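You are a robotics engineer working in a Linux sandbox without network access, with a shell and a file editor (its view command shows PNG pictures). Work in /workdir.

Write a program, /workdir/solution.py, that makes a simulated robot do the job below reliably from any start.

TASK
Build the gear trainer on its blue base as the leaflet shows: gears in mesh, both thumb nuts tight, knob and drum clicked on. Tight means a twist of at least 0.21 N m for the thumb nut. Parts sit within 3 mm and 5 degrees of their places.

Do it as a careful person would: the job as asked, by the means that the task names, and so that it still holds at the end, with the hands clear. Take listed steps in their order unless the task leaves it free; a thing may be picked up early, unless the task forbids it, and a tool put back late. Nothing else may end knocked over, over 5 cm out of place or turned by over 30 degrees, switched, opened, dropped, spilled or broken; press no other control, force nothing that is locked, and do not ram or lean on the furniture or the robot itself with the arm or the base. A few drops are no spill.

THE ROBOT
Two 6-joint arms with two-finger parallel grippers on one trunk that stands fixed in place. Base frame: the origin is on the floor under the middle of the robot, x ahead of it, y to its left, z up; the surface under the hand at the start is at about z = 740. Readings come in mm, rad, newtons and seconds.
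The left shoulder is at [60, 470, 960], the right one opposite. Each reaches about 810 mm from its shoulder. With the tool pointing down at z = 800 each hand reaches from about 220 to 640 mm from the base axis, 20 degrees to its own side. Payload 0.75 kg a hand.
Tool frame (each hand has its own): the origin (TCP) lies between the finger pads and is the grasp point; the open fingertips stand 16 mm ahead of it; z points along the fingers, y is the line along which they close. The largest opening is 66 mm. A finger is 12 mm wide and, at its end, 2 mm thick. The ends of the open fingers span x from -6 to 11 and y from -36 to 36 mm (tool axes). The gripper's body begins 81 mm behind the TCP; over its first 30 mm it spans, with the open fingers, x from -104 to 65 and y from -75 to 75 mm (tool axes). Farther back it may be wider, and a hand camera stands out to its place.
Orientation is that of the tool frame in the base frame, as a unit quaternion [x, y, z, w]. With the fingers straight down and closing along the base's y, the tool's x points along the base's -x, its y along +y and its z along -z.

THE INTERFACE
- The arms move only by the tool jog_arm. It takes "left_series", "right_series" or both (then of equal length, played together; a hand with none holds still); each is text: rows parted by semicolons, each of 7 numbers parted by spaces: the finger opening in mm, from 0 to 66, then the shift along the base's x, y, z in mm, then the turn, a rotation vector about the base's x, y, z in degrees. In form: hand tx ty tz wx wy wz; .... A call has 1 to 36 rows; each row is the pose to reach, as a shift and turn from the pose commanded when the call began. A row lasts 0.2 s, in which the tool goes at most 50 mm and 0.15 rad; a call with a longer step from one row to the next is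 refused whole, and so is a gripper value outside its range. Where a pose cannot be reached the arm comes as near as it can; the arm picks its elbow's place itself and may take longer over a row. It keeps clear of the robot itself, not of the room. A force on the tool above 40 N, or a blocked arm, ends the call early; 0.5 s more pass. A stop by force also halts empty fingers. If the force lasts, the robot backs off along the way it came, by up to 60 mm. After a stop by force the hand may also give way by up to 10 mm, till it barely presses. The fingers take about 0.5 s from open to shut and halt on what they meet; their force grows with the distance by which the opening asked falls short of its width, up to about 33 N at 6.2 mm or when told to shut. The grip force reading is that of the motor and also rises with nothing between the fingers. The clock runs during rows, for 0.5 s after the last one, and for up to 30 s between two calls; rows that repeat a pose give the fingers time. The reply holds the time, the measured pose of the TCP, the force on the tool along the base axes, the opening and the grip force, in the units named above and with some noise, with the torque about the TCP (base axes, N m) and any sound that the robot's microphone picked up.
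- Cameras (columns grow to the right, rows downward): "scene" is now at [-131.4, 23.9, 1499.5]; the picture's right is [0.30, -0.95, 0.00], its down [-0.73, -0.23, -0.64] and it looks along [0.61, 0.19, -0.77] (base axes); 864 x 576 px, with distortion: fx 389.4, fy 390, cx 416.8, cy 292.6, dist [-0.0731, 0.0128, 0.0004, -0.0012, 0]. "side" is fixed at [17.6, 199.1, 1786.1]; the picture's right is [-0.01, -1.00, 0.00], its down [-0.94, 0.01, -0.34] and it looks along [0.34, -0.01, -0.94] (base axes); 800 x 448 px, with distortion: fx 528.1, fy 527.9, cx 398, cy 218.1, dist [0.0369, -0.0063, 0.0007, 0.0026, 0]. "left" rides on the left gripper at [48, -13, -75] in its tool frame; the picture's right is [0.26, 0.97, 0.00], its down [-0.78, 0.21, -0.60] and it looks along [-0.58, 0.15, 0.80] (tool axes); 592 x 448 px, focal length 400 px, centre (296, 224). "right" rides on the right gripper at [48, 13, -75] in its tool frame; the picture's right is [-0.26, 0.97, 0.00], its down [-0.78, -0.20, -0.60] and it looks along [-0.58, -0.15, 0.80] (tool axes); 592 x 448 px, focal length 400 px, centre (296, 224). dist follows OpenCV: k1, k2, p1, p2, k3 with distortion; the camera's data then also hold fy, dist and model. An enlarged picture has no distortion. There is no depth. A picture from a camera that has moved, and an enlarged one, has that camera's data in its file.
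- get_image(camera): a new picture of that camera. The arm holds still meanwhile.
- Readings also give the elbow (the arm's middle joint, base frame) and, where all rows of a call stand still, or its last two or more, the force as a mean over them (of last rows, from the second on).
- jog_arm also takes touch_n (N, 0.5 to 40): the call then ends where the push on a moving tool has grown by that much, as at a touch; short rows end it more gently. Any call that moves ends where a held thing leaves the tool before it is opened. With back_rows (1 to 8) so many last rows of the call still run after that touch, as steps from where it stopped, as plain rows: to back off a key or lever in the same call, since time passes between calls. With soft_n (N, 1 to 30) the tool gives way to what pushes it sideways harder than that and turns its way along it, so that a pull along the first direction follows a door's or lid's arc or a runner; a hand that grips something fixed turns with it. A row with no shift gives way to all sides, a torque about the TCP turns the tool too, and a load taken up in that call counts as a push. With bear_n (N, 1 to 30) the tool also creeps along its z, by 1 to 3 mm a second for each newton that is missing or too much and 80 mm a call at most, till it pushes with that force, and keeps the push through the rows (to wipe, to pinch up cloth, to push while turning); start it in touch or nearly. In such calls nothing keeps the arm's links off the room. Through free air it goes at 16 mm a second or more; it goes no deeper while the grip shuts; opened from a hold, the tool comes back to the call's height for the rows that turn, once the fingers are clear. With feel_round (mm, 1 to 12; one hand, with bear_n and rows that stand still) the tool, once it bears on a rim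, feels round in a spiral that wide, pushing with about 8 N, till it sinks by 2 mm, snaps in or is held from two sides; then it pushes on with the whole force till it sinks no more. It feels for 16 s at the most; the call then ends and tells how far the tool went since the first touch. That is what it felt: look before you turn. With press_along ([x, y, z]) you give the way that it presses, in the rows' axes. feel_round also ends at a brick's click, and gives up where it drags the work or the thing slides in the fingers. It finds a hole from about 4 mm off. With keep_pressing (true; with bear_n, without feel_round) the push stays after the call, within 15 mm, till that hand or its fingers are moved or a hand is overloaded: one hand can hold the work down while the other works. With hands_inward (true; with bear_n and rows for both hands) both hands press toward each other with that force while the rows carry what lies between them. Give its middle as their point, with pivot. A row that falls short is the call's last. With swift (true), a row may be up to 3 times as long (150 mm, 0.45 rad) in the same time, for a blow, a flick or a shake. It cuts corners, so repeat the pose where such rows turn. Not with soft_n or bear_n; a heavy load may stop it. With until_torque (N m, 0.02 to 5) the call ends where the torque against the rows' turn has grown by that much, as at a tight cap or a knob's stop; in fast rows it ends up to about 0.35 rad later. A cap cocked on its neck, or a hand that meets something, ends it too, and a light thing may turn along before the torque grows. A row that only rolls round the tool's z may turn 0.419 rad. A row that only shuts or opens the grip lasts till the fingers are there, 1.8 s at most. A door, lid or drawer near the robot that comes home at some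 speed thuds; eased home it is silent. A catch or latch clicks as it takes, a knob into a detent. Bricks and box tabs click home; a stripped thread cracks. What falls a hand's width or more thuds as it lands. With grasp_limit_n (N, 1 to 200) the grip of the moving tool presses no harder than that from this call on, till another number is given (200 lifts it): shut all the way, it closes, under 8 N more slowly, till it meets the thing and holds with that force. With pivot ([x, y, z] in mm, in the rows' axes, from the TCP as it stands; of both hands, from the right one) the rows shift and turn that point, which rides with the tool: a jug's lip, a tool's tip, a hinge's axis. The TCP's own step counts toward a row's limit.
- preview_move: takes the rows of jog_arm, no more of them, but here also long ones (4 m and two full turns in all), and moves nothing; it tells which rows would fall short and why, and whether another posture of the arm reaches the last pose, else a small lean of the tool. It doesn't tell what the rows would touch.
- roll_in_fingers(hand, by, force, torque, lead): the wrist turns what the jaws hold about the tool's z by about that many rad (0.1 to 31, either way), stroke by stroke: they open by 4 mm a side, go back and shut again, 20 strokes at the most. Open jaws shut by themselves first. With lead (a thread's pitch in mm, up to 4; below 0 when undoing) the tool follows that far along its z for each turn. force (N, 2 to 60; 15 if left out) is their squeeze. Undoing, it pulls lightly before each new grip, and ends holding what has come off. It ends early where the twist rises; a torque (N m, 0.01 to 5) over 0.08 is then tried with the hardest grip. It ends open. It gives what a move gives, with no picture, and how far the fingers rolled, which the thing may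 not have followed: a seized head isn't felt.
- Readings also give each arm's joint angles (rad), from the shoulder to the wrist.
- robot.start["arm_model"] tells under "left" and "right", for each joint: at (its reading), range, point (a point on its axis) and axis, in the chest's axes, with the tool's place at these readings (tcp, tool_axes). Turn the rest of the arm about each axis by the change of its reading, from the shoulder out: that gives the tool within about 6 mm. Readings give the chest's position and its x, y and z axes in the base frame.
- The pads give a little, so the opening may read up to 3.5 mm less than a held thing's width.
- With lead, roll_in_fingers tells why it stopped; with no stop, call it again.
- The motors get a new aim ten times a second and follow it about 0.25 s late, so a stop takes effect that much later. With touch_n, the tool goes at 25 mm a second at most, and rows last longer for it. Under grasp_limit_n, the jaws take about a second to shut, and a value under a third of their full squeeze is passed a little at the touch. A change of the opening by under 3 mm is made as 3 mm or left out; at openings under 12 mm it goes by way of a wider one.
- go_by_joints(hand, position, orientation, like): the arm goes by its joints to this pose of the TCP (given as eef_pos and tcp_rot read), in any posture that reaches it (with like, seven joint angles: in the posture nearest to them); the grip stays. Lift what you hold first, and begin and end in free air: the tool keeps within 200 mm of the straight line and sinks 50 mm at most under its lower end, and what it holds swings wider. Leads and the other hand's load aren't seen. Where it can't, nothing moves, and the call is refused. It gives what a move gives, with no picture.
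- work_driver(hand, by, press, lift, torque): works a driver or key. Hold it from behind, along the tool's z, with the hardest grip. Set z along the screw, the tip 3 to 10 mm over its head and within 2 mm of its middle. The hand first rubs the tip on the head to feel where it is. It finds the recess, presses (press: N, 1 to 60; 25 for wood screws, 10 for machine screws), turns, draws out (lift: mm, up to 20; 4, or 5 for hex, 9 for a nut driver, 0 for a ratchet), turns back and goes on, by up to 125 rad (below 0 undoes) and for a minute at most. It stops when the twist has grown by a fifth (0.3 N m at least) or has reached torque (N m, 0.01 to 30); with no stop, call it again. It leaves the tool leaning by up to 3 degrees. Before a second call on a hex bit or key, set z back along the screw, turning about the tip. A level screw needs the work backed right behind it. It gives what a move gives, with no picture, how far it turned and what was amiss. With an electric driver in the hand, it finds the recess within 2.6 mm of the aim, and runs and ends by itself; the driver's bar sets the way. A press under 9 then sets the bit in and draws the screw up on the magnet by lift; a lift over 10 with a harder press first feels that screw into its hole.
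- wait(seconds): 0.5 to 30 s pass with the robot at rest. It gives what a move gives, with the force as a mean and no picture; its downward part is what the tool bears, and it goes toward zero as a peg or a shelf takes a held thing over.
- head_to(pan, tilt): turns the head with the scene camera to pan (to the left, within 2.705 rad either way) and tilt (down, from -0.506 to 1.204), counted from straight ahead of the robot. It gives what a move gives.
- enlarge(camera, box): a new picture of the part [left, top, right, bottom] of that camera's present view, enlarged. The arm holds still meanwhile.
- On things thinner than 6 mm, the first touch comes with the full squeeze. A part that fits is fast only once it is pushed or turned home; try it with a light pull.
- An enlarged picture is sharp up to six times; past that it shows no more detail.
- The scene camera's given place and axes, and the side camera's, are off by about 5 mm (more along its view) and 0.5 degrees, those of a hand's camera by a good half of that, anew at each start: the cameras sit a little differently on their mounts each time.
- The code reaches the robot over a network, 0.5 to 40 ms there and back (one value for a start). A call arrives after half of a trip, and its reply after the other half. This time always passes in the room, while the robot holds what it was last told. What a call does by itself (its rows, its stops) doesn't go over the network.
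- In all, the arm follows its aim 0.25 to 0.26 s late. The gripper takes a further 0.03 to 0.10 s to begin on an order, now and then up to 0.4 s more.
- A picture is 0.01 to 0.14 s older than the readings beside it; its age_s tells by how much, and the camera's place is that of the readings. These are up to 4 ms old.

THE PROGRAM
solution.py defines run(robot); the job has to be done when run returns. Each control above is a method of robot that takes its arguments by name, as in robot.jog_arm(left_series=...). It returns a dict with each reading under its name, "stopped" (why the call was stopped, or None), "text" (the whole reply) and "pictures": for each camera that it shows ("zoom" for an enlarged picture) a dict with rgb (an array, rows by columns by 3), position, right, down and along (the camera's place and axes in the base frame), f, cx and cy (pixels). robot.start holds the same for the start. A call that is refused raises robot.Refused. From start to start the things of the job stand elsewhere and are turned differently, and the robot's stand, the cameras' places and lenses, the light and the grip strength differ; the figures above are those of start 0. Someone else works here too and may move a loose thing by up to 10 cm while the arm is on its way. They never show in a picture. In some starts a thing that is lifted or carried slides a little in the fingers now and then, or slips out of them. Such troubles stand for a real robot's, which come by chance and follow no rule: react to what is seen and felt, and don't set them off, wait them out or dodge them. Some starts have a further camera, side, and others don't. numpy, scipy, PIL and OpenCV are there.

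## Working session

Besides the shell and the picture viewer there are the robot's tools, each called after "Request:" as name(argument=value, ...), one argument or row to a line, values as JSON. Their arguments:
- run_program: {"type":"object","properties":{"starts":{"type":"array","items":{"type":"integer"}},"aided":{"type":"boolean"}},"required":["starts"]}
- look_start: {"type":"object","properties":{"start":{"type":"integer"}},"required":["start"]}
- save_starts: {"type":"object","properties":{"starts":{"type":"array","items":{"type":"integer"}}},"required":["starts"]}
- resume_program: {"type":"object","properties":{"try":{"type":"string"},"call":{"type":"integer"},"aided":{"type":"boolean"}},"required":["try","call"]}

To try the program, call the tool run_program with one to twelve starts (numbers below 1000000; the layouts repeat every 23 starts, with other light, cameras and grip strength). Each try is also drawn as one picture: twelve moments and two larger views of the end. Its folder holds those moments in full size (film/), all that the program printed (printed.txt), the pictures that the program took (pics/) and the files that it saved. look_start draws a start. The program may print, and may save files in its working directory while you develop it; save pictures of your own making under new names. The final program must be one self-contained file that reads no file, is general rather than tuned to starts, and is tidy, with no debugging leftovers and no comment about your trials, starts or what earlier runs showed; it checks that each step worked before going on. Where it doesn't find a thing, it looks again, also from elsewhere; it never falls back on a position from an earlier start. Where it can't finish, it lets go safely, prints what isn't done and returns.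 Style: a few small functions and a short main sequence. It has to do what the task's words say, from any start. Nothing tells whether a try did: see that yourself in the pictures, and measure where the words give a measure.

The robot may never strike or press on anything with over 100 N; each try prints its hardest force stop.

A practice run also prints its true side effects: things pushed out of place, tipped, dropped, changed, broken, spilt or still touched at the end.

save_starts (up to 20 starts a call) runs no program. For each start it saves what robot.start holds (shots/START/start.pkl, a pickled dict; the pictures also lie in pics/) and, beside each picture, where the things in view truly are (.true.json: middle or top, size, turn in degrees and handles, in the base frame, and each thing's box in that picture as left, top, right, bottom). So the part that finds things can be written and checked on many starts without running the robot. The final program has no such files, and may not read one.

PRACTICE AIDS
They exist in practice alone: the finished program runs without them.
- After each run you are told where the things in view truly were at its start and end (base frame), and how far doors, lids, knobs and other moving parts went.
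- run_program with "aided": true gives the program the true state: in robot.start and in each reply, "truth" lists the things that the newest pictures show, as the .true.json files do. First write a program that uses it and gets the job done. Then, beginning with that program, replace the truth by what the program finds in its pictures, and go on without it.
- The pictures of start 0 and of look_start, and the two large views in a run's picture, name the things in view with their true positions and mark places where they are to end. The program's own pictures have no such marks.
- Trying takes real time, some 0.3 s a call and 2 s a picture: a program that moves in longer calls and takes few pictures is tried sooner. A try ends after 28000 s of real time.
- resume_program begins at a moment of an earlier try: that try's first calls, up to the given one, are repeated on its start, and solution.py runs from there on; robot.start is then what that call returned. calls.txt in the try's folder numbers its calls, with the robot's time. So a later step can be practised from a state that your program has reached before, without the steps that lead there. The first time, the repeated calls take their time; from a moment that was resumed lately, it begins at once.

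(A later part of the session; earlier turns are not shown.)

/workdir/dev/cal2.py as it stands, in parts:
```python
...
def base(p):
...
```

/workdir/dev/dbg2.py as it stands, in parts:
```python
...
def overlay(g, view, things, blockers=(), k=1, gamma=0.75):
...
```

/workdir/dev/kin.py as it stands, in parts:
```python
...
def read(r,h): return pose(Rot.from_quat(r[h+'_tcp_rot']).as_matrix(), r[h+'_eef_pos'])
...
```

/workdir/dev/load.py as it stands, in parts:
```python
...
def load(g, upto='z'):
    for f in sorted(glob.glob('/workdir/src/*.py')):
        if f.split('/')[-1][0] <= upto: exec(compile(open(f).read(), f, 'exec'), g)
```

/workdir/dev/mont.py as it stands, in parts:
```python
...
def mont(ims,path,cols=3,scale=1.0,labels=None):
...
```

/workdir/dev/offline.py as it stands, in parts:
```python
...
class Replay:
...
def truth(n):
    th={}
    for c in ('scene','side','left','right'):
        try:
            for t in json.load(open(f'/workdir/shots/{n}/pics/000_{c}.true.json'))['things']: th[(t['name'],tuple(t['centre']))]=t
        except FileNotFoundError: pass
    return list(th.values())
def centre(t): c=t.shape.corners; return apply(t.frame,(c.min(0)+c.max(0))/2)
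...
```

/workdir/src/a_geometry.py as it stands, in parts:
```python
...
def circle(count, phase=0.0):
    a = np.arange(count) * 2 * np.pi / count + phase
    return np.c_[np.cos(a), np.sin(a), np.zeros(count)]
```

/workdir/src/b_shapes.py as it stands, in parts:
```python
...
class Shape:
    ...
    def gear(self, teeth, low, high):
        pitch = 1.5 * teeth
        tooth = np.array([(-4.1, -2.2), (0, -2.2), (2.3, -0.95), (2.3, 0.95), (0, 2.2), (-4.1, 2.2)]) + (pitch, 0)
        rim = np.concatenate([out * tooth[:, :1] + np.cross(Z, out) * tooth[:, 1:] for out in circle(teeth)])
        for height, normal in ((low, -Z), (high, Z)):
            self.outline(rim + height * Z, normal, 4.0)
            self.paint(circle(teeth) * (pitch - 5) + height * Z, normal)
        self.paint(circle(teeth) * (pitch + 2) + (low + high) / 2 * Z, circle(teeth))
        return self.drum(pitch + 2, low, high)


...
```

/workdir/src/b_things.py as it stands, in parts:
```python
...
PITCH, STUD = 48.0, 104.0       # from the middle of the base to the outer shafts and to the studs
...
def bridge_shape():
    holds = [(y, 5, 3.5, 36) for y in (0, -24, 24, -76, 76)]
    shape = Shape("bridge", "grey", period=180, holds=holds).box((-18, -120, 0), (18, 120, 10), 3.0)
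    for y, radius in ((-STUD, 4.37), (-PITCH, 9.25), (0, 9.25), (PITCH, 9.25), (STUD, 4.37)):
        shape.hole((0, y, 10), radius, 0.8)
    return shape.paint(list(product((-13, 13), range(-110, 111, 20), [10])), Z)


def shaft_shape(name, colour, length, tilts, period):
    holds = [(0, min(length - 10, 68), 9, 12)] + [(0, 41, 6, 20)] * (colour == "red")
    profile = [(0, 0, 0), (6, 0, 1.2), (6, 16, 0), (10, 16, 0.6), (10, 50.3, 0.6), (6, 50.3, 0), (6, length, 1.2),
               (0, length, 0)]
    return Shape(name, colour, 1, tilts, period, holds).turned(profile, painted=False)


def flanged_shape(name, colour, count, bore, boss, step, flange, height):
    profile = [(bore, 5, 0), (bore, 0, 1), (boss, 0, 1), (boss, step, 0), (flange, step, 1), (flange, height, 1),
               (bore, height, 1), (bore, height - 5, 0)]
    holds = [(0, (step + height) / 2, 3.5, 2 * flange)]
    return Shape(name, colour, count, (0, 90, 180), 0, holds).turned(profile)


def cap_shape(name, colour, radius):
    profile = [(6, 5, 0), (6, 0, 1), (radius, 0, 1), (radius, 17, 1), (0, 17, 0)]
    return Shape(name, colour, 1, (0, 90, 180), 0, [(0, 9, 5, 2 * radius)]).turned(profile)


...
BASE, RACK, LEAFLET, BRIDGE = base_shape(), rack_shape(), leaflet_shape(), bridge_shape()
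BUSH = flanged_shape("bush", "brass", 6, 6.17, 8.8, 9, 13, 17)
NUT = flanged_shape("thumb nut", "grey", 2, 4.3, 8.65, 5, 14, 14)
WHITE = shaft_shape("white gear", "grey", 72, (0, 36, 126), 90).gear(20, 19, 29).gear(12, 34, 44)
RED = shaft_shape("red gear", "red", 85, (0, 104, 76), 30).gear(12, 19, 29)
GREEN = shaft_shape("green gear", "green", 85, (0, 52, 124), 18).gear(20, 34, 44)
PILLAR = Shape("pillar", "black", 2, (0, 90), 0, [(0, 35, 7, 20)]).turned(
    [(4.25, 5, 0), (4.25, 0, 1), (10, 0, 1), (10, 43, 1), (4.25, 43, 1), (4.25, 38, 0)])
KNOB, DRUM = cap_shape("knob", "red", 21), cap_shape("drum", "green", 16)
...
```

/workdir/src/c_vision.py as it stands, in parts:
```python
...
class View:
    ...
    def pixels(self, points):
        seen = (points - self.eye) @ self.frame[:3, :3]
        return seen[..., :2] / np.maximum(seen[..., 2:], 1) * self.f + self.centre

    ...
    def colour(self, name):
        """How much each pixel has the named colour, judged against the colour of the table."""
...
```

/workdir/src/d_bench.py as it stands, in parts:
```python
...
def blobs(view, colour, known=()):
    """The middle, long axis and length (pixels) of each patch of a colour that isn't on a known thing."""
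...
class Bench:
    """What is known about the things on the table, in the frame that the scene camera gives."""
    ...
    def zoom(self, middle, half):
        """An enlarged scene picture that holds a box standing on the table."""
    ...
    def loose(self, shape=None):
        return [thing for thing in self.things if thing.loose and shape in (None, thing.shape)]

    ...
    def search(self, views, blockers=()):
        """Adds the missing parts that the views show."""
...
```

```bash
cd /workdir && cat src/c_vision.py src/d_bench.py
```

```text
# ---------------------------------------------------------------- seeing

def ramp(values, low, high):
    return np.clip((values - low) / (high - low), 0, 1)


class View:
    """A picture with its camera's pose, and the maps that shapes are matched against."""

    def __init__(self, picture, frame, table_colour=(190, 178, 155)):
        self.rgb, self.frame, self.table_colour = picture["rgb"].astype(np.float32), frame, table_colour
        self.f, self.centre = picture["f"], np.array([picture["cx"], picture["cy"]])
        self.size = np.array(self.rgb.shape[1::-1])
        self.tone = cv2.GaussianBlur(np.sqrt(self.rgb + 8) * 16, (0, 0), 0.7)
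        self.maps = {}

    @property
    def eye(self):
        return self.frame[:3, 3]

    def pixels(self, points):
        seen = (points - self.eye) @ self.frame[:3, :3]
        return seen[..., :2] / np.maximum(seen[..., 2:], 1) * self.f + self.centre

    def at_height(self, pixels, height):
        flat = (np.asarray(pixels, float) - self.centre) / self.f
        rays = np.concatenate([flat, np.ones_like(flat[..., :1])], -1) @ self.frame[:3, :3].T
        return self.eye + rays * (height - self.eye[2]) / np.minimum(rays[..., 2:], -0.01)

    def inside(self, pixels, border=3):
        return ((pixels > border) & (pixels < self.size - 1 - border)).all(-1)

    def scale(self, point):
        """Pixels to the millimetre at a point."""
        return self.f / max((point - self.eye) @ self.frame[:3, 2], 20)

    def directions(self, blur):
        """Edge directions as doubled-angle vectors: of length 1 on an edge, 0 on a plain surface."""
        if blur not in self.maps:
            tone = cv2.GaussianBlur(self.tone, (0, 0), max(blur * 0.6, 0.5))
            gx, gy = (cv2.Sobel(tone, -1, *order) / 8 for order in ((1, 0), (0, 1)))
            xx, yy, xy = (gx * gx).sum(2), (gy * gy).sum(2), (gx * gy).sum(2)
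            doubled = np.dstack([xx - yy, 2 * xy]) / (xx + yy + 9 / max(blur, 1))[..., None]
            self.maps[blur] = cv2.GaussianBlur(doubled, (0, 0), max(blur * 0.6, 0.3))
        return self.maps[blur]

    def colour(self, name):
        """How much each pixel has the named colour, judged against the colour of the table."""
        if name not in self.maps:
            r, g, b = np.log((cv2.GaussianBlur(self.rgb, (0, 0), 1.2) + 6) / np.float32(self.table_colour)).T
            self.maps.update({key: value.T.copy() for key, value in {
                "blue": ramp(b - r, 0.45, 0.65) * ramp(b - g, 0.1, 0.2),
                "brass": ramp(g - b, 0.15, 0.35) * ramp(r - g, -0.1, 0) * ramp(r - g, 0.45, 0.3),
                "red": ramp(r - g, 0.35, 0.6),
                "green": ramp(g - r, 0.25, 0.5) * ramp(g - b, 0, 0.12),
                "black": ramp(np.maximum(r, b), -0.75, -1.05) * ramp(g, -0.75, -1.05),
                "grey": ramp(b - r, 0.03, 0.09) * ramp(b - r, 0.55, 0.4) * ramp(r, -1.1, -0.75),
            }.items()})
        return self.maps[name]


def camera_frame(picture):
    axes = Rotation.from_matrix(np.c_[picture["right"], picture["down"], picture["along"]])
    return pose(axes.as_matrix(), picture["position"])


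def sample(image, pixels):
    pixels = np.asarray(pixels, np.float32)
    grid = pixels.reshape(len(pixels), -1, 2)
    values = cv2.remap(image, grid[..., 0], grid[..., 1], cv2.INTER_LINEAR, borderMode=cv2.BORDER_REPLICATE)
    return values.reshape(pixels.shape[:-1] + image.shape[2:])


def pierce(planes, starts, rays):
    """Where rays enter and leave a convex solid, in ray lengths. They miss it if they leave first."""
    slope = rays @ planes[:, :3].T
    meets = -(planes[:, 3] + starts @ planes[:, :3].T) / np.where(abs(slope) < 1e-9, 1e-9, slope)
    return np.where(slope <= -1e-9, meets, 0).max(-1), np.where(slope > -1e-9, meets, np.inf).min(-1)


def hidden(eye, points, things, margin=0.0):
    """Which of the points the things hide from the eye."""
    result = np.zeros(len(points), bool)
    for thing in things:
        back = inv(thing.frame)
        start = apply(back, eye)
        rays = apply(back, points) - start
        for planes in thing.shape.solids:
            enters, leaves = pierce(planes - (0, 0, 0, margin), start, rays)
            result |= (enters < leaves) & (enters < 1 - (2.5 + margin) / norm(rays, axis=1))
    return result


def showing(view, thing, samples, blockers):
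    """Those of a thing's samples (each begins with a point in the thing's frame) that a view shows."""
    samples = samples[view.inside(view.pixels(apply(thing.frame, samples[:, 0])))]
    points = apply(thing.frame, samples[:, 0])
    return samples[~(hidden(view.eye, points, [thing]) | hidden(view.eye, points, blockers, 0.7))]


def outline_of(shape, eye):
    """The points and tangents of a shape's edges and sides, and whether they face the eye."""
    points, tangents, one, other = shape.edges.transpose(1, 0, 2)
    facing = np.einsum("nij,nj->ni", shape.edges[:, 2:], unit(eye - points))
    upper = (facing[:, 0] > facing[:, 1]) == (facing.sum(1) > 0)        # which side of a chamfer is the outline
    share = np.where(facing.min(1) > 0, abs(one[:, 2]), upper)[:, None]
    pieces = [np.stack([points - shape.bevels[:, None] * (share * one + (1 - share) * other), tangents], 1)]
    shown = [facing.max(1) > 0.08]
    for (foot, radius, height), sign in product(shape.rods, (-1, 1)):
        towards = (eye - foot) * (1, 1, 0)
        cos = radius / max(norm(towards), radius)
        out = unit(towards) * cos + sign * np.cross(Z, unit(towards)) * np.sqrt(1 - cos * cos)
        heights = np.linspace(1.3, height - 1.3, int(height / 1.5 + 0.1))[:, None] * Z
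        pieces.append(np.stack(np.broadcast_arrays(foot + out * radius + heights, Z), 1))
        shown.append(np.full(len(heights), cos < 0.8))
    return np.concatenate(pieces), np.concatenate(shown)


def contour(view, thing, blockers):
    """The points and tangents of the edges that a thing shows, in its own frame."""
    edges, shown = outline_of(thing.shape, apply(inv(thing.frame), view.eye))
    return showing(view, thing, edges[shown], blockers)


def colour_pixels(view, thing, blockers):
    """The pixels at which a thing should show its colour."""
    spots, eye = thing.shape.spots, apply(inv(thing.frame), view.eye)
    spots = spots[(spots[:, 1] * unit(eye - spots[:, 0])).sum(1) > 0.25]
    return view.pixels(apply(thing.frame, showing(view, thing, spots, blockers)[:, 0]))


def project_edges(view, edges, frame):
    """Each edge sample's point, its pixel and the edge's normal in the picture."""
    points = apply(frame, edges[:, 0])
    pixels = view.pixels(points)
    along = unit(view.pixels(apply(frame, edges[:, 0] + 0.1 * edges[:, 1])) - pixels)
    return points, pixels, along @ [[0, 1], [-1, 0]]


def nearest_edges(view, pixels, normals, reach):
    """How far along each normal the picture's best edge lies, and how clear that edge is."""
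    offsets = np.arange(-int(2 * reach) - 3, int(2 * reach) + 4)
    lines = pixels[:, None] + offsets[:, None] * normals[:, None]
    along = normals[:, None] @ [[0, 1], [-1, 0]]
    one, middle, other = (sample(view.tone, lines + k * along) for k in (-1, 0, 1))
    mean = (one + middle + other) / 3
    slope = norm(mean[:, 2:] - mean[:, :-2], axis=2) / 2
    aslant = norm(other - one, axis=2)[:, 2:-2] / 2
    before, here, after = slope[:, :-2], slope[:, 1:-1], slope[:, 2:]
    peaks = (here > before) & (here >= after) & (here > 1.5 * aslant)
    clear = peaks * here ** 2 / (here ** 2 + 16)
    places = offsets[2:-2] + np.clip((before - after) / np.minimum(2 * (before + after - 2 * here), -1e-6), -1, 1)
    best = (clear * here ** 0.3 * np.exp(-(places / reach) ** 2 / 2)).argmax(1)
    rows = np.arange(len(pixels))
    return places[rows, best], clear[rows, best]


def spread(sigmas, axes=np.eye(3)):
    """The covariance of a pose that is known to sigmas (mm and degrees) along the given axes."""
    both = np.kron(np.eye(2), axes[:3, :3])
    return both @ np.diag(np.r_[sigmas[:3], rad(sigmas[3:])] ** 2) @ both.T


@dataclass
class Match:
    thing: Thing
    score: float            # 1 if all edges and colours are where the shape has them
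    doubt: np.ndarray = None


def slide(view, thing, span, blockers=()):
    """Slides a thing's outline and colour over the picture, by up to span mm, to where they fit best."""
    edges, spots = contour(view, thing, blockers), colour_pixels(view, thing, blockers)
    if len(edges) < 12:
        return Match(thing, -1.0)
    edges = edges[np.linspace(0, len(edges) - 1, min(len(edges), 160)).astype(int)]
    points, pixels, normals = project_edges(view, edges, thing.frame)
    scale = view.scale(points.mean(0))
    blur = 2 if span * scale < 30 else 3
    line = np.linspace(-span, span, 2 * int(np.ceil(span * scale / blur)) + 1)
    shifts = np.stack(np.meshgrid(line, line), -1).reshape(-1, 2)
    doubled = np.c_[normals[:, 0] ** 2 - normals[:, 1] ** 2, 2 * normals.prod(1)].astype(np.float32)
    scores = np.einsum("nsk,nk->s", sample(view.directions(blur), pixels[:, None] + shifts * scale), doubled)
    scores /= len(edges) + 10
    if len(spots) > 3:
        scores *= 0.3 + 0.7 * sample(view.colour(thing.shape.colour), spots[:, None] + shifts * scale).mean(0)
    frame = shift(*view.frame[:3, :2] @ shifts[scores.argmax()]) @ thing.frame
    return Match(replace(thing, frame=frame), scores.max())


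def fit(views, thing, doubt, blockers=(), prior=None, reaches=(5, 3, 2, 1.5, 1.2)):
    """Refines a thing's pose by the edges in the views. doubt is the prior's covariance, about its heart."""
    prior = prior or thing
    about, spring = prior.heart, inv(doubt)
    for k, reach in enumerate(np.repeat(reaches, 2)):
        if k % 4 == 0:
            shown = [(view, edges) for view in views if len(edges := contour(view, thing, blockers)) > 8]
        if not shown:
            return Match(thing, 0.0, doubt)
        slopes, errors, clears = [], [], []
        for view, edges in shown:
            points, pixels, normals = project_edges(view, edges, thing.frame)
            error, clear = nearest_edges(view, pixels, normals, reach)
            depth = (points - view.eye) @ view.frame[:3, 2:3]
            push = np.c_[normals * view.f, -((pixels - view.centre) * normals).sum(1)] @ view.frame[:3, :3].T / depth
            slopes.append(np.c_[push, np.cross(points - about, push)])
            errors.append(error)
            clears.append(clear)
        slope, error, clear = map(np.concatenate, (slopes, errors, clears))
        step, pull = np.zeros(6), spring @ step_between(thing.frame, prior.frame, about)
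        for width in (reach, reach * 0.6, reach * 0.5):
            weighted = slope.T * clear / (1 + ((error - slope @ step) / width) ** 2) ** 2 / (4 * reach)
            step = np.linalg.solve(weighted @ slope + spring, weighted @ error + pull)
        thing = replace(thing, frame=nudged(thing.frame, step, about))
    score = np.sum(clear * np.exp(-((error - slope @ step) / 1.5) ** 2)) / (len(error) + 10)
    colours = [sample(view.colour(thing.shape.colour), pixels) for view, _ in shown
               if len(pixels := colour_pixels(view, thing, blockers)) > 3]
    if colours:
        score *= ramp(np.concatenate(colours).mean(), 0.1, 0.7)
    return Match(thing, score, inv(weighted @ slope + spring))


def best(matches):
    return max(matches, key=lambda match: match.score)


def phases(thing):
    """A gear in each turn about its shaft that looks different; any other thing as it is."""
    turns = np.arange(0, thing.shape.period, 3) if thing.shape in GEARS else [0]
    return [replace(thing, frame=thing.frame @ spin(Z, degrees)) for degrees in turns]


# ---------------------------------------------------------------- the bench

class Failed(Exception):
    """A step didn't work."""


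def top_at(things, points):
    """The height of the highest thing over each of the points, or of the table."""
    heights = np.full(points.shape[:-1], TABLE)
    for thing in things:
        back = inv(thing.frame)
        for planes in thing.shape.solids:
            enters, leaves = pierce(planes, apply(back, points * (1, 1, 0) + 2000 * Z), -back[:3, 2])
            heights = np.where(enters < leaves, np.maximum(heights, 2000 - enters), heights)
    return heights


def lying(shape, tilt, heading, place):
    """A thing at rest on a level surface, with its heart over the given place on that surface."""
    frame = spin(Z, heading) @ spin(X, tilt)
    x, y, _ = apply(frame, shape.heart)
    return Thing(shape, shift(*place - np.array([x, y, apply(frame, shape.corners)[:, 2].min()])) @ frame, True)


def on_ray(view, thing, pixel):
    """The thing shifted level, so that its heart shows at the pixel."""
    return replace(thing, frame=shift(*view.at_height(pixel, thing.heart[2]) - thing.heart) @ thing.frame)


def settle(view, match, blockers, floor=None):
    """Makes a rough match exact: finds a gear's teeth, then fits the pose near to how it lies."""
    height = match.thing.heart[2] if floor is None else floor
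    thing = on_ray(view, replace(match.thing, frame=shift(0, 0, height - match.thing.heart[2]) @ match.thing.frame),
                   view.pixels(match.thing.heart))
    level = thing.tilt < 1 or thing.tilt > 179
    doubt = spread([6, 6, 1, 1, 1, 8] if level else [6, 6, 3, 8, 8, 10])
    if thing.shape in GEARS:
        thing = fit([view], thing, doubt, blockers, reaches=(6, 4)).thing if not level else thing
        thing = best(slide(view, turned, 2.5, blockers) for turned in phases(thing)).thing
    return fit([view], thing, doubt, blockers)


def disc(width):
    return cv2.getStructuringElement(cv2.MORPH_ELLIPSE, [int(width) | 1] * 2)


def outlines(mask):
    return cv2.findContours(mask, cv2.RETR_EXTERNAL, cv2.CHAIN_APPROX_NONE)[0]


def blobs(view, colour, known=()):
    """The middle, long axis and length (pixels) of each patch of a colour that isn't on a known thing."""
    scale = view.scale(view.at_height(view.size / 2, TABLE))
    mask = (view.colour(colour) > 0.4).astype(np.uint8)
    for thing in known:
        for piece in thing.shape.pieces:
            hull = cv2.convexHull(np.clip(view.pixels(apply(thing.frame, piece)), -9999, 9999).astype(np.int32))
            cv2.polylines(cv2.fillConvexPoly(mask, hull, 0), [hull], True, 0, int(2 * scale) + 1)
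    mask = cv2.morphologyEx(cv2.morphologyEx(mask, cv2.MORPH_OPEN, disc(2.5 * scale)), cv2.MORPH_CLOSE, disc(3 * scale))
    mask = cv2.drawContours(mask, outlines(mask), -1, 1, -1)
    for outline in outlines(cv2.morphologyEx(mask, cv2.MORPH_OPEN, disc((13 if colour == "grey" else 7) * scale))):
        middle, sides, degrees = cv2.minAreaRect(outline)
        degrees += 90 * (sides[1] > sides[0])
        yield np.array(middle), np.array([np.cos(rad(degrees)), np.sin(rad(degrees))]), max(sides)


def recognise(view, shape, blob, floor, blockers):
    """How well, and in which pose, a shape that rests at the floor's height explains a patch of colour."""
    pixel, axis, length = blob
    ends = view.at_height([pixel, pixel + axis], floor)
    across = np.degrees(np.arctan2(*(ends[1] - ends[0])[1::-1])) + 90
    size = length / view.scale(ends[0]) / np.ptp(shape.spots[:, 0], axis=0).max()
    found = Match(None, 0.0)
    for tilt in shape.tilts if 0.5 < size < (1.3 if shape is BRIDGE else 2.8) else ():
        headings = (across + np.arange(-6, 7, 2) if shape is BRIDGE else range(0, 360, 15) if tilt % 180
                    else range(0, 18, 6) if shape.period else [0])
        guesses = [on_ray(view, lying(shape, tilt, heading, floor * Z), pixel) for heading in headings]
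        rough = sorted((slide(view, guess, 35 if shape is BRIDGE else 12, blockers) for guess in guesses),
                       key=lambda match: -match.score)
        found = best([found] + [settle(view, match, blockers, guesses[0].heart[2]) for match in rough[:2]])
        if found.score > 0.65:
            break
    return found


class Bench:
    """What is known about the things on the table, in the frame that the scene camera gives."""

    def __init__(self, robot):
        self.robot, self.things = robot, []
        self.correction = np.eye(4)
        self.whole = robot.get_image(camera="scene")["pictures"]["scene"]
        self.table_colour = np.percentile(self.whole["rgb"][200:330, 330:530], 65, axis=(0, 1))
        self.base = self.find_base()
        self.things.append(self.base)
        self.rack = self.find_fixture(RACK, (45, 285), (60, 60, 20), 40)
        self.find_fixture(LEAFLET, (215, 30), (150, 330, 300), 110)

    def zoom(self, middle, half):
        """An enlarged scene picture that holds a box standing on the table."""
        corners = np.array(list(product((-1, 1), (-1, 1), (0, 1)))) * half + (*middle[:2], TABLE)
        view = View(self.whole, self.correction @ camera_frame(self.whole))
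        flat = (view.pixels(corners) - view.centre) / view.f
        bend = self.whole.get("dist", [0])[0] * np.minimum((flat ** 2).sum(1, keepdims=True), 1.5)
        pixels = np.clip(flat * (1 + bend) * view.f + view.centre, 0, view.size).astype(int)
        picture = self.robot.enlarge(camera="scene", box=[*pixels.min(0).tolist(), *pixels.max(0).tolist()])
        picture = picture["pictures"]["zoom"]
        return View(picture, self.correction @ camera_frame(picture), self.table_colour)

    def bare_table(self, view):
        """The colour of the table round the base."""
        points = apply(self.base.frame, [(x, y, 0) for x in range(-120, 121, 15) for y in range(-180, 181, 15)])
        points = points[view.inside(view.pixels(points)) & ~hidden(view.eye, points, self.things, 8)]
        return np.median(sample(view.rgb, view.pixels(points)[None])[0], axis=0) + 6

    def find_base(self):
        """Finds the base, and corrects the scene camera's pose by the base's size and levelness."""
        whole = View(self.whole, camera_frame(self.whole), self.table_colour)
        places = [whole.at_height(pixel, TABLE + 16) for pixel, _, length in blobs(whole, "blue") if length > 50]
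        for place in sorted(places, key=lambda place: norm(place - (450, 0, TABLE)))[:4]:
            view = self.zoom(place, (70, 170, 90))
            rough = best(slide(view, lying(BASE, 0, heading, place - 16 * Z), 25) for heading in range(-30, 31, 2))
            match = fit([view], rough.thing, spread([20, 20, 20, 0.5, 0.5, 5]), reaches=(8, 5, 3, 2, 1.5, 1.2))
            if match.score > 0.4:
                seen = match.thing.frame
                level = pose(turn_between(seen[:3, 2], Z) @ seen[:3, :3], view.at_height(view.pixels(seen[:3, 3]), TABLE))
                self.correction = level @ inv(seen)
                self.base, view.frame = Thing(BASE, level), self.correction @ view.frame
                self.things = [self.base]
                self.table_colour = self.bare_table(view)
                return self.things.pop()
        raise Failed("the blue base isn't to be seen")

    def find_fixture(self, shape, near, half, span):
        place = apply(self.base.frame, (*near, 0))
        view = self.zoom(place + (half[0] - 60) * X, np.add(half, (40, 40, 0)))
        guesses = [Thing(shape, self.base.frame @ shift(*near, 0) @ spin(Z, heading)) for heading in range(-12, 13, 2)]
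        rough = best(slide(view, guess, span, [self.base]) for guess in guesses)
        match = settle(view, rough, [self.base], guesses[0].heart[2])
        self.things.append(match.thing)
        return match.thing

    def loose(self, shape=None):
        return [thing for thing in self.things if thing.loose and shape in (None, thing.shape)]

    def missing(self, shape):
        return shape.count - sum(thing.shape is shape for thing in self.things)

    def survey(self):
        """Finds all loose parts anew in the scene camera's pictures."""
        self.things = [thing for thing in self.things if not thing.loose]
        y = self.base.frame[1, 3]
        self.search([self.zoom((x, y + aside), (140, 165, 70)) for x in (340, 610) for aside in (-310, 0, 310)])

    def search(self, views, blockers=()):
        """Adds the missing parts that the views show."""
        for colour in ("brass", "red", "green", "black", "grey"):
            known = [thing for thing in self.things if thing.shape.deck is None or (thing.shape, colour) == (RACK, "grey")]
            patches = [(view, blob) for view in views for blob in blobs(view, colour, [*known, *blockers])]
            matches = []
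            for view, blob in sorted(patches, key=lambda patch: abs(patch[1][0] / patch[0].size - 0.5).max()):
                matches += self.explain(view, blob, colour, [*self.things, *blockers])
                self.accept(matches, 0.55)
            self.accept(matches, 0.3)

    def explain(self, view, blob, colour, blockers):
        """The matches of the missing parts with a patch of colour."""
        place = view.at_height(blob[0], TABLE)
        covers = [thing for thing in self.things if hidden(view.eye, place[None], [thing], 1)[0]]
        if (not 215 < place[0] < 800 or abs(place[1] - self.base.frame[1, 3]) > 500
                or any(thing.shape.colour == colour for thing in covers)):
            return []
        floors = [TABLE] + [TABLE + thing.shape.deck for thing in covers if thing.shape.deck]
        return [recognise(view, shape, blob, floor, blockers) for floor in floors
                for shape in PARTS if shape.colour == colour and self.missing(shape)]

    def accept(self, matches, least):
        for match in sorted(matches, key=lambda match: -match.score):
            if (match.score > least and self.missing(match.thing.shape)
                    and all(norm(match.thing.heart - thing.heart) > 15 for thing in self.things)):
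                self.things.append(match.thing)
                match.thing.score = match.score
```

```bash
cd /workdir && cat dev/kin.py dev/offline.py dev/load.py dev/dbg2.py dev/mont.py solution.py; echo ------; cat dev/cal2.py
```

```text
import numpy as np, pickle
from scipy.spatial.transform import Rotation as Rot
SIDE={'left':-1,'right':1}
UPPER, FORE, HAND, KINK = 305.85, 300.0, 200.0, 0.19595
def rz(a): c,s=np.cos(a),np.sin(a); return np.array([[c,-s,0],[s,c,0],[0,0,1.]])
def ry(a): c,s=np.cos(a),np.sin(a); return np.array([[c,0,s],[0,1.,0],[-s,0,c]])
def rx(a): c,s=np.cos(a),np.sin(a); return np.array([[1.,0,0],[0,c,-s],[0,s,c]])
def pose(R,p):
    T=np.eye(4); T[:3,:3]=R; T[:3,3]=p; return T
def shoulder(h): return np.array([60.,-470.*SIDE[h],960.])
def fk(h,q,full=False):
    s=SIDE[h]; R1=rz(s*q[0]); e=shoulder(h)+R1@ry(q[1]+KINK)[:,2]*UPPER
    R3=R1@ry(q[1]+q[2]); w=e+R3[:,2]*FORE
    R4=R3@rz(s*q[3]); R=R4@ry(q[4])@rz(s*q[5])
    T=pose(R,w+R[:,2]*HAND)
    if full:
        return T,[shoulder(h),shoulder(h),e,w,w,w],[np.array([0,0,s*1.]),R1[:,1],R1[:,1],s*R3[:,2],R4[:,1],s*R[:,2]]
    return T
def jac(h,q):
    T,P,A=fk(h,q,True)
    return np.array([np.r_[np.cross(a,T[:3,3]-p),a] for p,a in zip(P,A)]).T
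def ik(h,T):
    s=SIDE[h]; R=T[:3,:3]; w=T[:3,3]-R[:,2]*HAND-shoulder(h)
    az=np.arctan2(w[1],w[0]); d=np.linalg.norm(w)
    c=(d*d-UPPER**2-FORE**2)/(2*UPPER*FORE)
    if abs(c)>1: return None
    bend=np.arccos(c)
    a=np.arctan2(np.hypot(w[0],w[1]),w[2])-np.arctan2(FORE*np.sin(bend),UPPER+FORE*c)
    q2=a-KINK; q3=bend+KINK
    M=(rz(az)@ry(q2+q3)).T@R
    q5=np.arccos(np.clip(M[2,2],-1,1)); q4=np.arctan2(M[1,2],M[0,2]); q6=np.arctan2(M[2,1],-M[2,0])
    if abs(q4)>np.pi/2:
        q5=-q5; q4=(q4+2*np.pi)%(2*np.pi)-np.pi; q6=(q6+2*np.pi)%(2*np.pi)-np.pi
    return np.array([s*az,q2,q3,s*q4,q5,s*q6])
def read(r,h): return pose(Rot.from_quat(r[h+'_tcp_rot']).as_matrix(), r[h+'_eef_pos'])
def joints(r,h): return np.delete(np.array(r[h+'_joint angles']),2)
DOWN=np.diag([-1.,1,-1])
class Rec:
    def __init__(s,robot):
        s.robot=robot; s.log=[]; s.cmd={h:read(robot.start,h) for h in SIDE}; s.gap={h:66. for h in SIDE}; s.r=robot.start
    def call(s,name,tag=None,**kw):
        r=getattr(s.robot,name)(**kw)
        s.log.append(dict(name=name,kw=kw,tag=tag,cmd={h:s.cmd[h].copy() for h in SIDE},r=r))
        if 'left_eef_pos' in r: s.r=r
        return r
    def move(s,h,T,gap=None,step=30,hold=0,tag=None,**kw):
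        if gap is not None: s.gap[h]=gap
        C=s.cmd[h]; d=T[:3,3]-C[:3,3]; w=Rot.from_matrix(T[:3,:3]@C[:3,:3].T).as_rotvec()
        n=int(max(1,np.ceil(np.linalg.norm(d)/step),np.ceil(np.linalg.norm(w)/0.13)))
        rows="; ".join(f"{s.gap[h]:.1f} "+" ".join(f"{x:.3f}" for x in np.r_[d,np.degrees(w)]*i/n) for i in list(range(1,n+1))+[n]*hold)
        s.cmd[h]=T.copy()
        return s.call('jog_arm',tag,**{h+'_series':rows},**kw)
    def save(s): pickle.dump((s.robot.start,s.log),open('log.pkl','wb'))
import sys; sys.path.insert(0,'/workdir/dev')
from load import *; load(globals(),sys.argv[1] if len(sys.argv)>1 and sys.argv[1].isalpha() else 'z'); import time, json
from dbg2 import overlay; from mont import mont
np.set_printoptions(linewidth=200,suppress=True,precision=1)
class Replay:
    def __init__(s,n):
        s.start,s.log=pickle.load(open(f'/workdir/runs/012_start{n}/log.pkl','rb')); s.z=[l for l in s.log if l['name']=='enlarge']
    def get_image(s,camera): return [l for l in s.log if l['name']=='get_image'][0]['r']
    def enlarge(s,camera,box): return min(s.z,key=lambda l:np.abs(np.array(l['kw']['box'])-box).sum())['r']
def truth(n):
    th={}
    for c in ('scene','side','left','right'):
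        try:
            for t in json.load(open(f'/workdir/shots/{n}/pics/000_{c}.true.json'))['things']: th[(t['name'],tuple(t['centre']))]=t
        except FileNotFoundError: pass
    return list(th.values())
def centre(t): c=t.shape.corners; return apply(t.frame,(c.min(0)+c.max(0))/2)
if __name__=='__main__':
    for n in [int(a) for a in sys.argv[2:]] or range(12):
        t0=time.time(); b=Bench(Replay(n)); t1=time.time(); b.survey(); t2=time.time(); T=truth(n); out=[]; E=[]
        for t in b.loose():
            c=[u for u in T if t.shape.name in u['name']]; u=min(c,key=lambda u:norm(centre(t)-u['centre'])) if c else dict(centre=centre(t),tilt=0); E.append((t,centre(t)-u['centre'],u['tilt']))
        m=np.median([e[1] for e in E],0)
        print(n,f'{t1-t0:.1f}s {t2-t1:.1f}s found',len(E),'missing',[s.name for s in PARTS if b.missing(s)],'offset',m,'min score',round(min(t.score for t in b.loose()),2))
        for t,e,tl in E:
            if norm(e-m)>4 or abs(t.tilt-tl)>4 or t.score<.5: print('    ',t.shape.name,centre(t),e-m,round(t.tilt),tl,round(t.score,2))
        pickle.dump([(t.shape.name,t.frame,t.loose) for t in b.things],open(f'/tmp/bench{n}.pkl','wb'))
import glob, sys, pickle
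def load(g, upto='z'):
    for f in sorted(glob.glob('/workdir/src/*.py')):
        if f.split('/')[-1][0] <= upto: exec(compile(open(f).read(), f, 'exec'), g)
import cv2, numpy as np
def overlay(g, view, things, blockers=(), k=1, gamma=0.75):
    a=(255*(view.rgb/255)**gamma).astype(np.uint8)
    if k!=1: a=cv2.resize(a,None,fx=k,fy=k,interpolation=cv2.INTER_CUBIC)
    cols=[(255,0,255),(0,255,255),(255,255,0),(255,128,0)]
    for i,t in enumerate(things):
        e=g['contour'](view,t,[b for b in blockers if b.shape is not t.shape or np.abs(b.frame-t.frame)[:3,3].max()>8])
        if len(e):
            for u,v in view.pixels(g['apply'](t.frame,e[:,0])):
                cv2.circle(a,(int(((u+.5)*k-.5)*16),int(((v+.5)*k-.5)*16)),10,cols[i%4],-1,cv2.LINE_AA,4)
    return a
import numpy as np, cv2
def mont(ims,path,cols=3,scale=1.0,labels=None):
    ims=[cv2.resize(np.ascontiguousarray(i),None,fx=scale,fy=scale,interpolation=cv2.INTER_AREA) if scale!=1 else np.ascontiguousarray(i).copy() for i in ims]
    H=max(i.shape[0] for i in ims); W=max(i.shape[1] for i in ims); rows=(len(ims)+cols-1)//cols
    o=np.zeros((rows*H,cols*W,3),np.uint8)
    for k,i in enumerate(ims):
        if i.ndim==2: i=np.dstack([i]*3)
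        if labels: cv2.putText(i,str(labels[k]),(4,16),0,0.5,(255,0,255),1,cv2.LINE_AA)
        o[k//cols*H:k//cols*H+i.shape[0],k%cols*W:k%cols*W+i.shape[1]]=i
    cv2.imwrite(path,o[...,::-1])
import sys; sys.path.insert(0,'/workdir/dev')
from kin import *
import cv2
def px(p,P):
    s=(np.array(P,float)-p['position'])@np.array([p['right'],p['down'],p['along']]).T
    u=s[...,:2]/s[...,2:]; r2=(u**2).sum(-1,keepdims=True)
    return u*(1+p['dist'][0]*r2+p['dist'][1]*r2**2)*p['f']+[p['cx'],p['cy']]
def zoom(b,p,c,half,tag):
    P=[(c[0]+i*half[0],c[1]+j*half[1],z) for i in(-1,1) for j in(-1,1) for z in (740,740+half[2])]
    u=px(p,P); lo=np.clip(u.min(0),0,(864,576)); hi=np.clip(u.max(0),0,(864,576))
    b.call('enlarge',tag,camera='scene',box=[int(x) for x in (*lo,*hi)])
def run(robot):
    b=Rec(robot)
    for h in SIDE: b.cmd[h][:3,:3]=DOWN
    b.move('right',pose(DOWN,[300,-520,1000]))
    b.move('left',pose(DOWN,[300,520,1000]))
    p=b.call('get_image','scene',camera='scene')['pictures']['scene']
    a=p['rgb'].astype(float); R,G,B=a.transpose(2,0,1)
    m=cv2.morphologyEx(((B>1.35*R)&(B>G)&(B>50)&(R<90)).astype(np.uint8),cv2.MORPH_OPEN,np.ones((5,5),np.uint8))
    n,_,s,c=cv2.connectedComponentsWithStats(m); best=None
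    for i in np.argsort(-s[:,4])[1:]:
        d=np.r_[(c[i]-[p['cx'],p['cy']])/p['f'],1]@np.array([p['right'],p['down'],p['along']]); P=p['position']+d*(756-p['position'][2])/d[2]
        if abs(P[1])<330 and P[0]>350: best=P; break
    zoom(b,p,best,(70,170,90),('base',best))
    for x in (340,610):
        for y in (-310,0,310): zoom(b,p,(x,best[1]+y),(140,165,70),'tile')
    zoom(b,p,(best[0]+280,best[1]+20),(110,330,300),'leaflet')
    b.save()
------
import sys; sys.path.insert(0,'/workdir/dev')
from load0 import *; load(globals(),'c'); import kin, time
from calib import refine; from dbg import overlay; from mont import mont
np.set_printoptions(linewidth=200,suppress=True,precision=2)
def base(p):
    W,L,H,hr,hc,mx,mw,ml,sy,sr,sh,tl,tw,th,sp=p
    s=Shape().box((-W,-L,0),(W,L,H),3.0)
    for y,c in ((sp,'red'),(0,'white'),(-sp,'green')):
        s.rings([(hr+9,H),(hr,H),(hr,H-9)],(0,y,0))
        s.outline(np.array([(-mx-mw,y-ml,H),(-mx+mw,y-ml,H),(-mx+mw,y+ml,H),(-mx-mw,y+ml,H)]),Z,1.0)
    for sg in (-1,1):
        s.turned([(sr,H),(sr,sh-hc),(sr-hc,sh),(0,sh)],'steel',(0,sg*sy,0))
        s.box((-tw,min(sg*L,sg*(L+tl)),0),(tw,max(sg*L,sg*(L+tl)),th),3.0)
    return s
def hand(gap,edges=False):
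    s=Shape()
    for sg in (-1,1):
        tip=np.array([(-1.6,0,16.2),(8.4,0,16.2),(8.4,1.85,16.2),(-1.6,1.85,16.2)]); root=np.array([(-18.1,4.5,-32.5),(18.3,4.5,-32.5),(18.3,23.1,-32.5),(-18.1,23.1,-32.5)])
        top=np.array([(x,y,-62) for x in (-25,25) for y in (5,25)])
        tip,root,top=[(a+gap/2*Y)*(1,sg,1) for a in (tip,root,top)]
        if edges: s.line(tip[0],root[0],-sg*Y,-sg*Y,1.5).line(tip[2],root[2],X,X,1.5).line(tip[0],tip[1],-sg*Y,-sg*Y,0.8).line(tip[1],tip[2],X,X,0.5)
        else: s.solid(np.r_[tip,root,top])
    return s
def nominal(h):
    s=SIDE[h]; return pose(Rotation.from_matrix([[-s*0.2563,-0.7762,-0.5761],[0.9666,-s*0.2057,-s*0.153],[0,-0.596,0.803]]).as_matrix(),(48,13*s,-74.5))
def mount(d,h):
    M=nominal(h); v=View(d['pictures'][h],M); s=hand(d[h+'_finger_gap'],True)
    sc,sh=slide(v,s,np.eye(4),40,2); F=shift(*(M[:3,:2]@sh/v.scale(15*Z)))
    F,a=fit([v],s,F,[5,5,5,.3,.3,.3],prior=np.eye(4),about=v.eye,reaches=(10,6,3,2,1.2)); return inv(F)@M
p0=np.array([45,125,16,9.2,1,38,4,9,104.5,4,84,22,12,3,48]); S=base(p0)
if __name__=='__main__':
  D=[]; ims=[]
  for run in ('009_start4','009_start5','009_start7'):
    st,log=pickle.load(open(f'runs/{run}/log.pkl','rb')); M={h:mount(st,h) for h in HANDS}
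    for i,l in enumerate(log):
        if l['name']=='enlarge' and l['kw']['camera']=='scene' and not isinstance(l['tag'],str):
            v=View(l['r']['pictures']['zoom']); best=[]
            for yaw in range(-12,13,2):
                F=pose(turn(Z*rad(yaw)),l['tag']*(1,1,0)+740*Z); a,sh=slide(v,S,F,50,3); c=F[:3,3]+16*Z
                best.append((a,shift(*(v.at_height(v.pixels(c)+sh,756)-c))@F))
            a,B=max(best,key=lambda b:b[0]); B,ag=fit([v],S,B,[20,20,.01,.01,.01,5]); print(run,a,ag,B[:3,3],np.degrees(turn_of(B)))
        if l['name']=='jog_arm': r=l['r']
        if l['name']=='get_image' and l['tag']=='view':
            h=l['kw']['camera']; T=kin.read(r,h); v=View(l['r']['pictures'][h],T@M[h]); bl=[(hand(66),T)]; best=[]
            for roll,sc in product((-6,-4,-2,0,2,4,6),(-0.05,0,.05)):
                F=nudged(B,np.r_[v.frame[:3,2]*sc*norm(v.eye-B[:3,3]),v.frame[:3,2]*rad(roll)],v.eye)
                a,sh=slide(v,S,F,80,3,bl); best.append((a,nudged(F,np.r_[0,0,0,v.frame[:3,:3]@[-sh[1],sh[0],0]/v.f],v.eye)))
            a,F=max(best,key=lambda b:b[0])
            F,ag=fit([v],S,F,[15,15,15,5,5,5],bl,prior=B,about=T[:3,3],reaches=(10,6,4,2,1.5,1.2))
            print(h[0],round(a,2),round(ag,2),end='; '); D.append(dict(run=run,h=h,v=[v],F=F,bl=bl,T=T,B=B,ag=ag,q=kin.joints(r,h),cmd=l['cmd'][h]))
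        if l['name']=='enlarge' and isinstance(l['tag'],str) and l['tag']=='zoom': D[-1]['v'].append(View(l['r']['pictures']['zoom'],D[-1]['v'][0].frame))
    print()
  D=[d for d in D if d['ag']>0.55]
  E=[d for d in D if len(d['v'])>1]
  n=len(p0)
  def build(p):
    s=base(p[:n]); return [(v,s,nudged(d['F'],p[n+6*i:n+6*i+6],d['T'][:3,3]),d['bl']) for i,d in enumerate(E) for v in d['v']]
  sig=np.r_[[2.]*n,np.tile([5,5,5,.05,.05,.05],len(E))]; sig[1]=.001; sig[2]=.001
  p,sd=refine(globals(),build,np.r_[p0,np.zeros(6*len(E))],sig,(3,2,1.2,1.2)); print(p[:n],sd[:n])
  S=base(p[:n])
  for d in D:
    d['F'],_=fit(d['v'],S,d['F'],[30,30,30,10,10,10],d['bl'],reaches=(2,1.5,1.2)); d['true']=d['B']@inv(d['F'])@d['T']
  pickle.dump([{k:v for k,v in d.items() if k not in('v','bl')} for d in D],open('/tmp/obs2.pkl','wb'))
  it=build(p); mont([overlay(globals(),it[i][0],[it[i][1:3]],it[i][3]) for i in (1,3,11,21,31,41)],'/tmp/a.png',3,0.9)
```

View /workdir/start0/pics/000_scene.png

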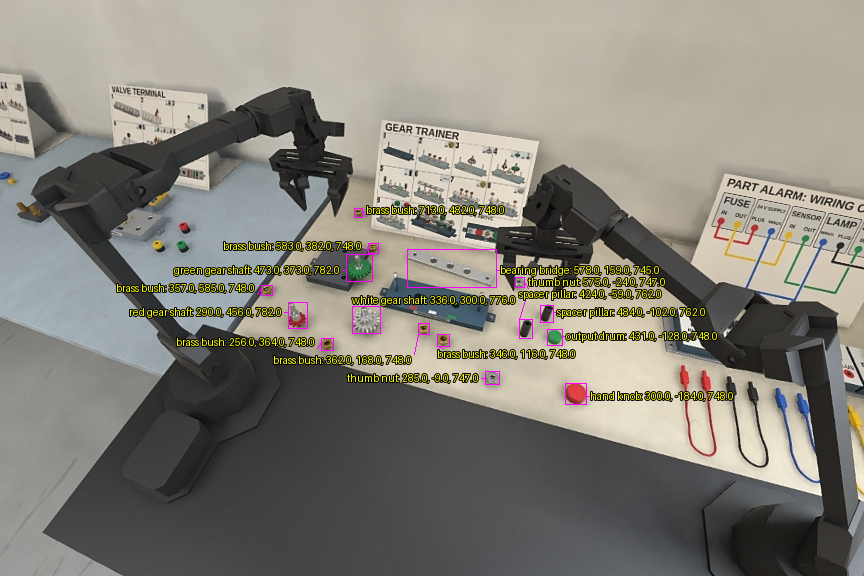

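```bash
cd /workdir && python - <<'EOF'
import re
p='src/b_things.py'; s=open(p).read()
s=s.replace("""((-STUD, 4.37), (-PITCH, 9.25), (0, 9.25), (PITCH, 9.25), (STUD, 4.37))""","""((-STUD, 4.45), (-PITCH, 9.3), (0, 9.3), (PITCH, 9.3), (STUD, 4.45))""").replace("radius, 0.8)","radius, 0.65)")
s=s.replace("""    profile = [(0, 0, 0), (6, 0, 1.2), (6, 16, 0), (10, 16, 0.6), (10, 50.3, 0.6), (6, 50.3, 0), (6, length, 1.2),
               (0, length, 0)]""","""    profile = [(0, 0, 0), (6, 0, 1.1), (6, 16, 0), (10, 16, 0.8), (10, 50.4, 0.8), (6, 50.4, 0), (6, length, 1.1),
               (0, length, 0)]""")
s=s.replace("""def flanged_shape(name, colour, count, bore, boss, step, flange, height):
    profile = [(bore, 5, 0), (bore, 0, 1), (boss, 0, 1), (boss, step, 0), (flange, step, 1), (flange, height, 1),
               (bore, height, 1), (bore, height - 5, 0)]""","""def flanged_shape(name, colour, count, bore, step, flange, height, bevel):
    profile = [(bore, 5, 0), (bore, 0, 1.1), (9, 0, 0.85), (9, step, 0), (flange, step, bevel), (flange, height, bevel),
               (bore, height, 1.1), (bore, height - 5, 0)]""")
s=s.replace("""(6, 0, 1), (radius, 0, 1), (radius, 17, 1), (0, 17, 0)]""","""(6, 0, 1), (radius, 0, 0.65), (radius, 17, 1.1), (0, 17, 0)]""")
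s=s.replace("""6, 6.17, 8.8, 9, 13, 17)""","""6, 6.2, 9, 13, 17, 0.75)""").replace("""2, 4.3, 8.65, 5, 14, 14)""","""2, 4.35, 5, 14, 14, 0.35)""")
s=s.replace("""[(4.25, 5, 0), (4.25, 0, 1), (10, 0, 1), (10, 43, 1), (4.25, 43, 1), (4.25, 38, 0)]""","""[(4.4, 5, 0), (4.4, 0, 1.5), (10, 0, 0.45), (10, 43, 0.45), (4.4, 43, 1.5), (4.4, 38, 0)]""")
s=s.replace(".gear(20, 19, 29).gear(12, 34, 44)",".gear(20, 19, 28.6).gear(12, 34, 43.8)").replace(".gear(12, 19, 29)",".gear(12, 19, 28.6)").replace(".gear(20, 34, 44)",".gear(20, 34, 43.8)")
open(p,'w').write(s)
p='src/b_shapes.py'; s=open(p).read()
s=s.replace("[(-4.1, -2.2), (0, -2.2), (2.3, -0.95), (2.3, 0.95), (0, 2.2), (-4.1, 2.2)]","[(-4.2, -2.3), (0, -2.3), (2.45, -1), (2.45, 1), (0, 2.3), (-4.2, 2.3)]")
open(p,'w').write(s)
EOF
python dev/offline.py d; python - <<'EOF'
import pickle,cv2
st,log=pickle.load(open('/workdir/runs/012_start1/log.pkl','rb'))
l=[l for l in log if l['tag']=='leaflet'][0]
print(l['r']['pictures']['zoom']['rgb'].shape)
EOF
ls runs/002_start0/pics | head -20
```

```text
0 0.7s 4.8s found 16 missing [] offset [ 5.8 -2.   0.5] min score 0.39
     thumb nut [351.5 293.9 747. ] [ 60.7 304.9  -0.5] 0 0 0.39
1 0.6s 5.3s found 16 missing [] offset [-7.4 -2.   0.3] min score 0.53
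2 0.6s 5.3s found 16 missing [] offset [11.5 -2.9  0.3] min score 0.41
     red gear [698.4 290.4 781.7] [ 3.9 -2.7 -0.6] 0 0 0.73
     green gear [506.4 434.2 782.1] [ 3.9 -1.9 -0.2] 0 0 0.69
     drum [ 456.6 -244.3  748.5] [-4.8  0.5  0.2] 0 0 0.6
     pillar [499.3 277.  750.1] [-18.2 334.8 -12.2] 86 0 0.41
     thumb nut [ 307.7 -266.5  747. ] [-3.8  1.4 -0.3] 0 0 0.62
3 0.6s 3.5s found 16 missing [] offset [4.  3.1 0.3] min score 0.6
4 0.7s 6.6s found 16 missing [] offset [10.7 -4.8  0.5] min score 0.47
     white gear [627.8 170.2 771.5] [ 1.1 -1.  -1. ] 35 36 0.47
5 0.7s 2.7s found 15 missing ['bridge'] offset [-4.5 -6.1  0.5] min score 0.59
6 0.7s 4.4s found 16 missing [] offset [5.7 8.  0.5] min score 0.57
7 0.7s 3.8s found 16 missing [] offset [14.1 -8.7  0.5] min score 0.41
     bush [657.7 103.  748.5] [ 0.6 -1.2  0. ] 0 0 0.41
8 0.6s 6.1s found 16 missing [] offset [13.  -0.6  0.5] min score 0.48
     thumb nut [632.3 -35.6 747. ] [ 0.3 -0.  -0.5] 0 0 0.48
     white gear [619.  342.9 771.8] [ 1.1 -0.5 -0.7] 41 36 0.48
9 0.7s 6.3s found 16 missing [] offset [-6.6  5.6  0.3] min score 0.54
10 0.6s 6.0s found 16 missing [] offset [ 5.2 -1.5  0.5] min score 0.5
     pillar [ 476.8 -474.2  750.1] [  1.5   3.3 -12.4] 89 0 0.5
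11 0.7s 10.0s found 16 missing [] offset [-18.5   9.2   0.5] min score 0.44
     bush [369.6 195.  748.5] [-4.9 -1.2  0. ] 0 0 0.77
     bush [292.  212.3 748.5] [-4.5 -2.8  0. ] 0 0 0.73
     knob [ 380.2 -436.4  748.5] [5.7 0.4 0. ] 0 0 0.54
     drum [ 627.5 -189.5  748.5] [-0.   4.3 -0. ] 0 0 0.54
     bridge [ 536.5 -438.7  745. ] [ 5.   3.1 -0.5] 0 0 0.75
     thumb nut [ 608.8 -364.6  747. ] [ 4.3  3.2 -0.5] 0 0 0.66
     white gear [630.1 140.4 772.2] [-4.4  3.3 -0.3] 38 36 0.44
(576, 864, 3)
000_left.json
000_left.png
000_right.json
000_right.png
000_scene.json
000_scene.png
000_side.json
000_side.png
001_zoom.json
001_zoom.png
002_zoom.json
002_zoom.png
003_zoom.json
003_zoom.png
004_zoom.json
004_zoom.png
005_zoom.json
005_zoom.png
006_zoom.json
006_zoom.png
```

```bash
cd /workdir && cat > /tmp/t1.py <<'EOF'
import sys; sys.argv=['x','d']; sys.path.insert(0,'/workdir/dev')
exec(open('/workdir/dev/offline.py').read().split("if __name__")[0])
ims=[]
for n,name in ((0,'thumb nut'),(2,'pillar'),(5,'bridge'),(10,'pillar'),(7,'bush')):
    b=Bench(Replay(n)); y=b.base.frame[1,3]
    views=[b.zoom((x, y + aside), (140, 165, 70)) for x in (340, 610) for aside in (-310, 0, 310)]
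    b.search(views)
    T=[u for u in truth(n) if name in u['name']]
    u=max(T,key=lambda u:min([norm(centre(t)-u['centre']) for t in b.loose() if t.shape.name==name]+[1e9])) if n not in(10,7) else min(T,key=lambda u:norm(np.array(u['centre'][:2])-((476,-474) if n==10 else (657,103))))
    c=np.array(u['centre'],float); print(n,u)
    v=min(views,key=lambda v:abs(v.pixels(c)/v.size-.5).max()); p=v.pixels(c).astype(int)
    o=overlay(globals(),v,b.loose(),b.things); col=[s for s in PARTS if s.name==name][0].colour
    for bl in blobs(v,col,[t for t in b.things if not t.loose and t.shape is not BASE]): cv2.circle(o,tuple(bl[0].astype(int)),int(bl[2]/2),(0,0,255),1)
    m=(v.colour(col)*255).astype(np.uint8); r=110 if name!='bridge' else 220
    x0,y0=max(p[0]-r,0),max(p[1]-r,0)
    ims+=[cv2.resize(o[y0:y0+2*r,x0:x0+2*r],(330,330)),cv2.resize(m[y0:y0+2*r,x0:x0+2*r],(330,330))]
mont(ims,'/tmp/a.png',4)
EOF
python /tmp/t1.py
```

```text
0 {'name': 'thumb nut', 'centre': [575.0, -24.0, 747.0], 'size': [28.0, 28.0, 14.0], 'yaw': -147.0, 'tilt': 0, 'foot_top_z': [740.0, 754.0], 'box': [356, 253, 384, 280]}
2 {'name': 'spacer pillar', 'centre': [506.0, -55.0, 762.0], 'size': [20.0, 20.0, 43.0], 'yaw': -77.0, 'tilt': 0, 'foot_top_z': [740.0, 783.0], 'box': [371, 165, 398, 200]}
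5 {'name': 'bearing bridge', 'centre': [352.0, 11.0, 745.0], 'size': [240.0, 36.0, 10.0], 'yaw': -89.0, 'tilt': 0, 'foot_top_z': [740.0, 750.0], 'box': [255, 0, 406, 44]}
10 {'name': 'spacer pillar', 'centre': [470.0, -476.0, 762.0], 'size': [20.0, 20.0, 43.0], 'yaw': 135.0, 'tilt': 0, 'foot_top_z': [740.0, 783.0], 'box': [220, 138, 241, 169]}
7 {'name': 'brass bush', 'centre': [643.0, 113.0, 748.0], 'size': [26.0, 26.0, 17.0], 'yaw': 129.0, 'tilt': 0, 'foot_top_z': [740.0, 757.0]}
```

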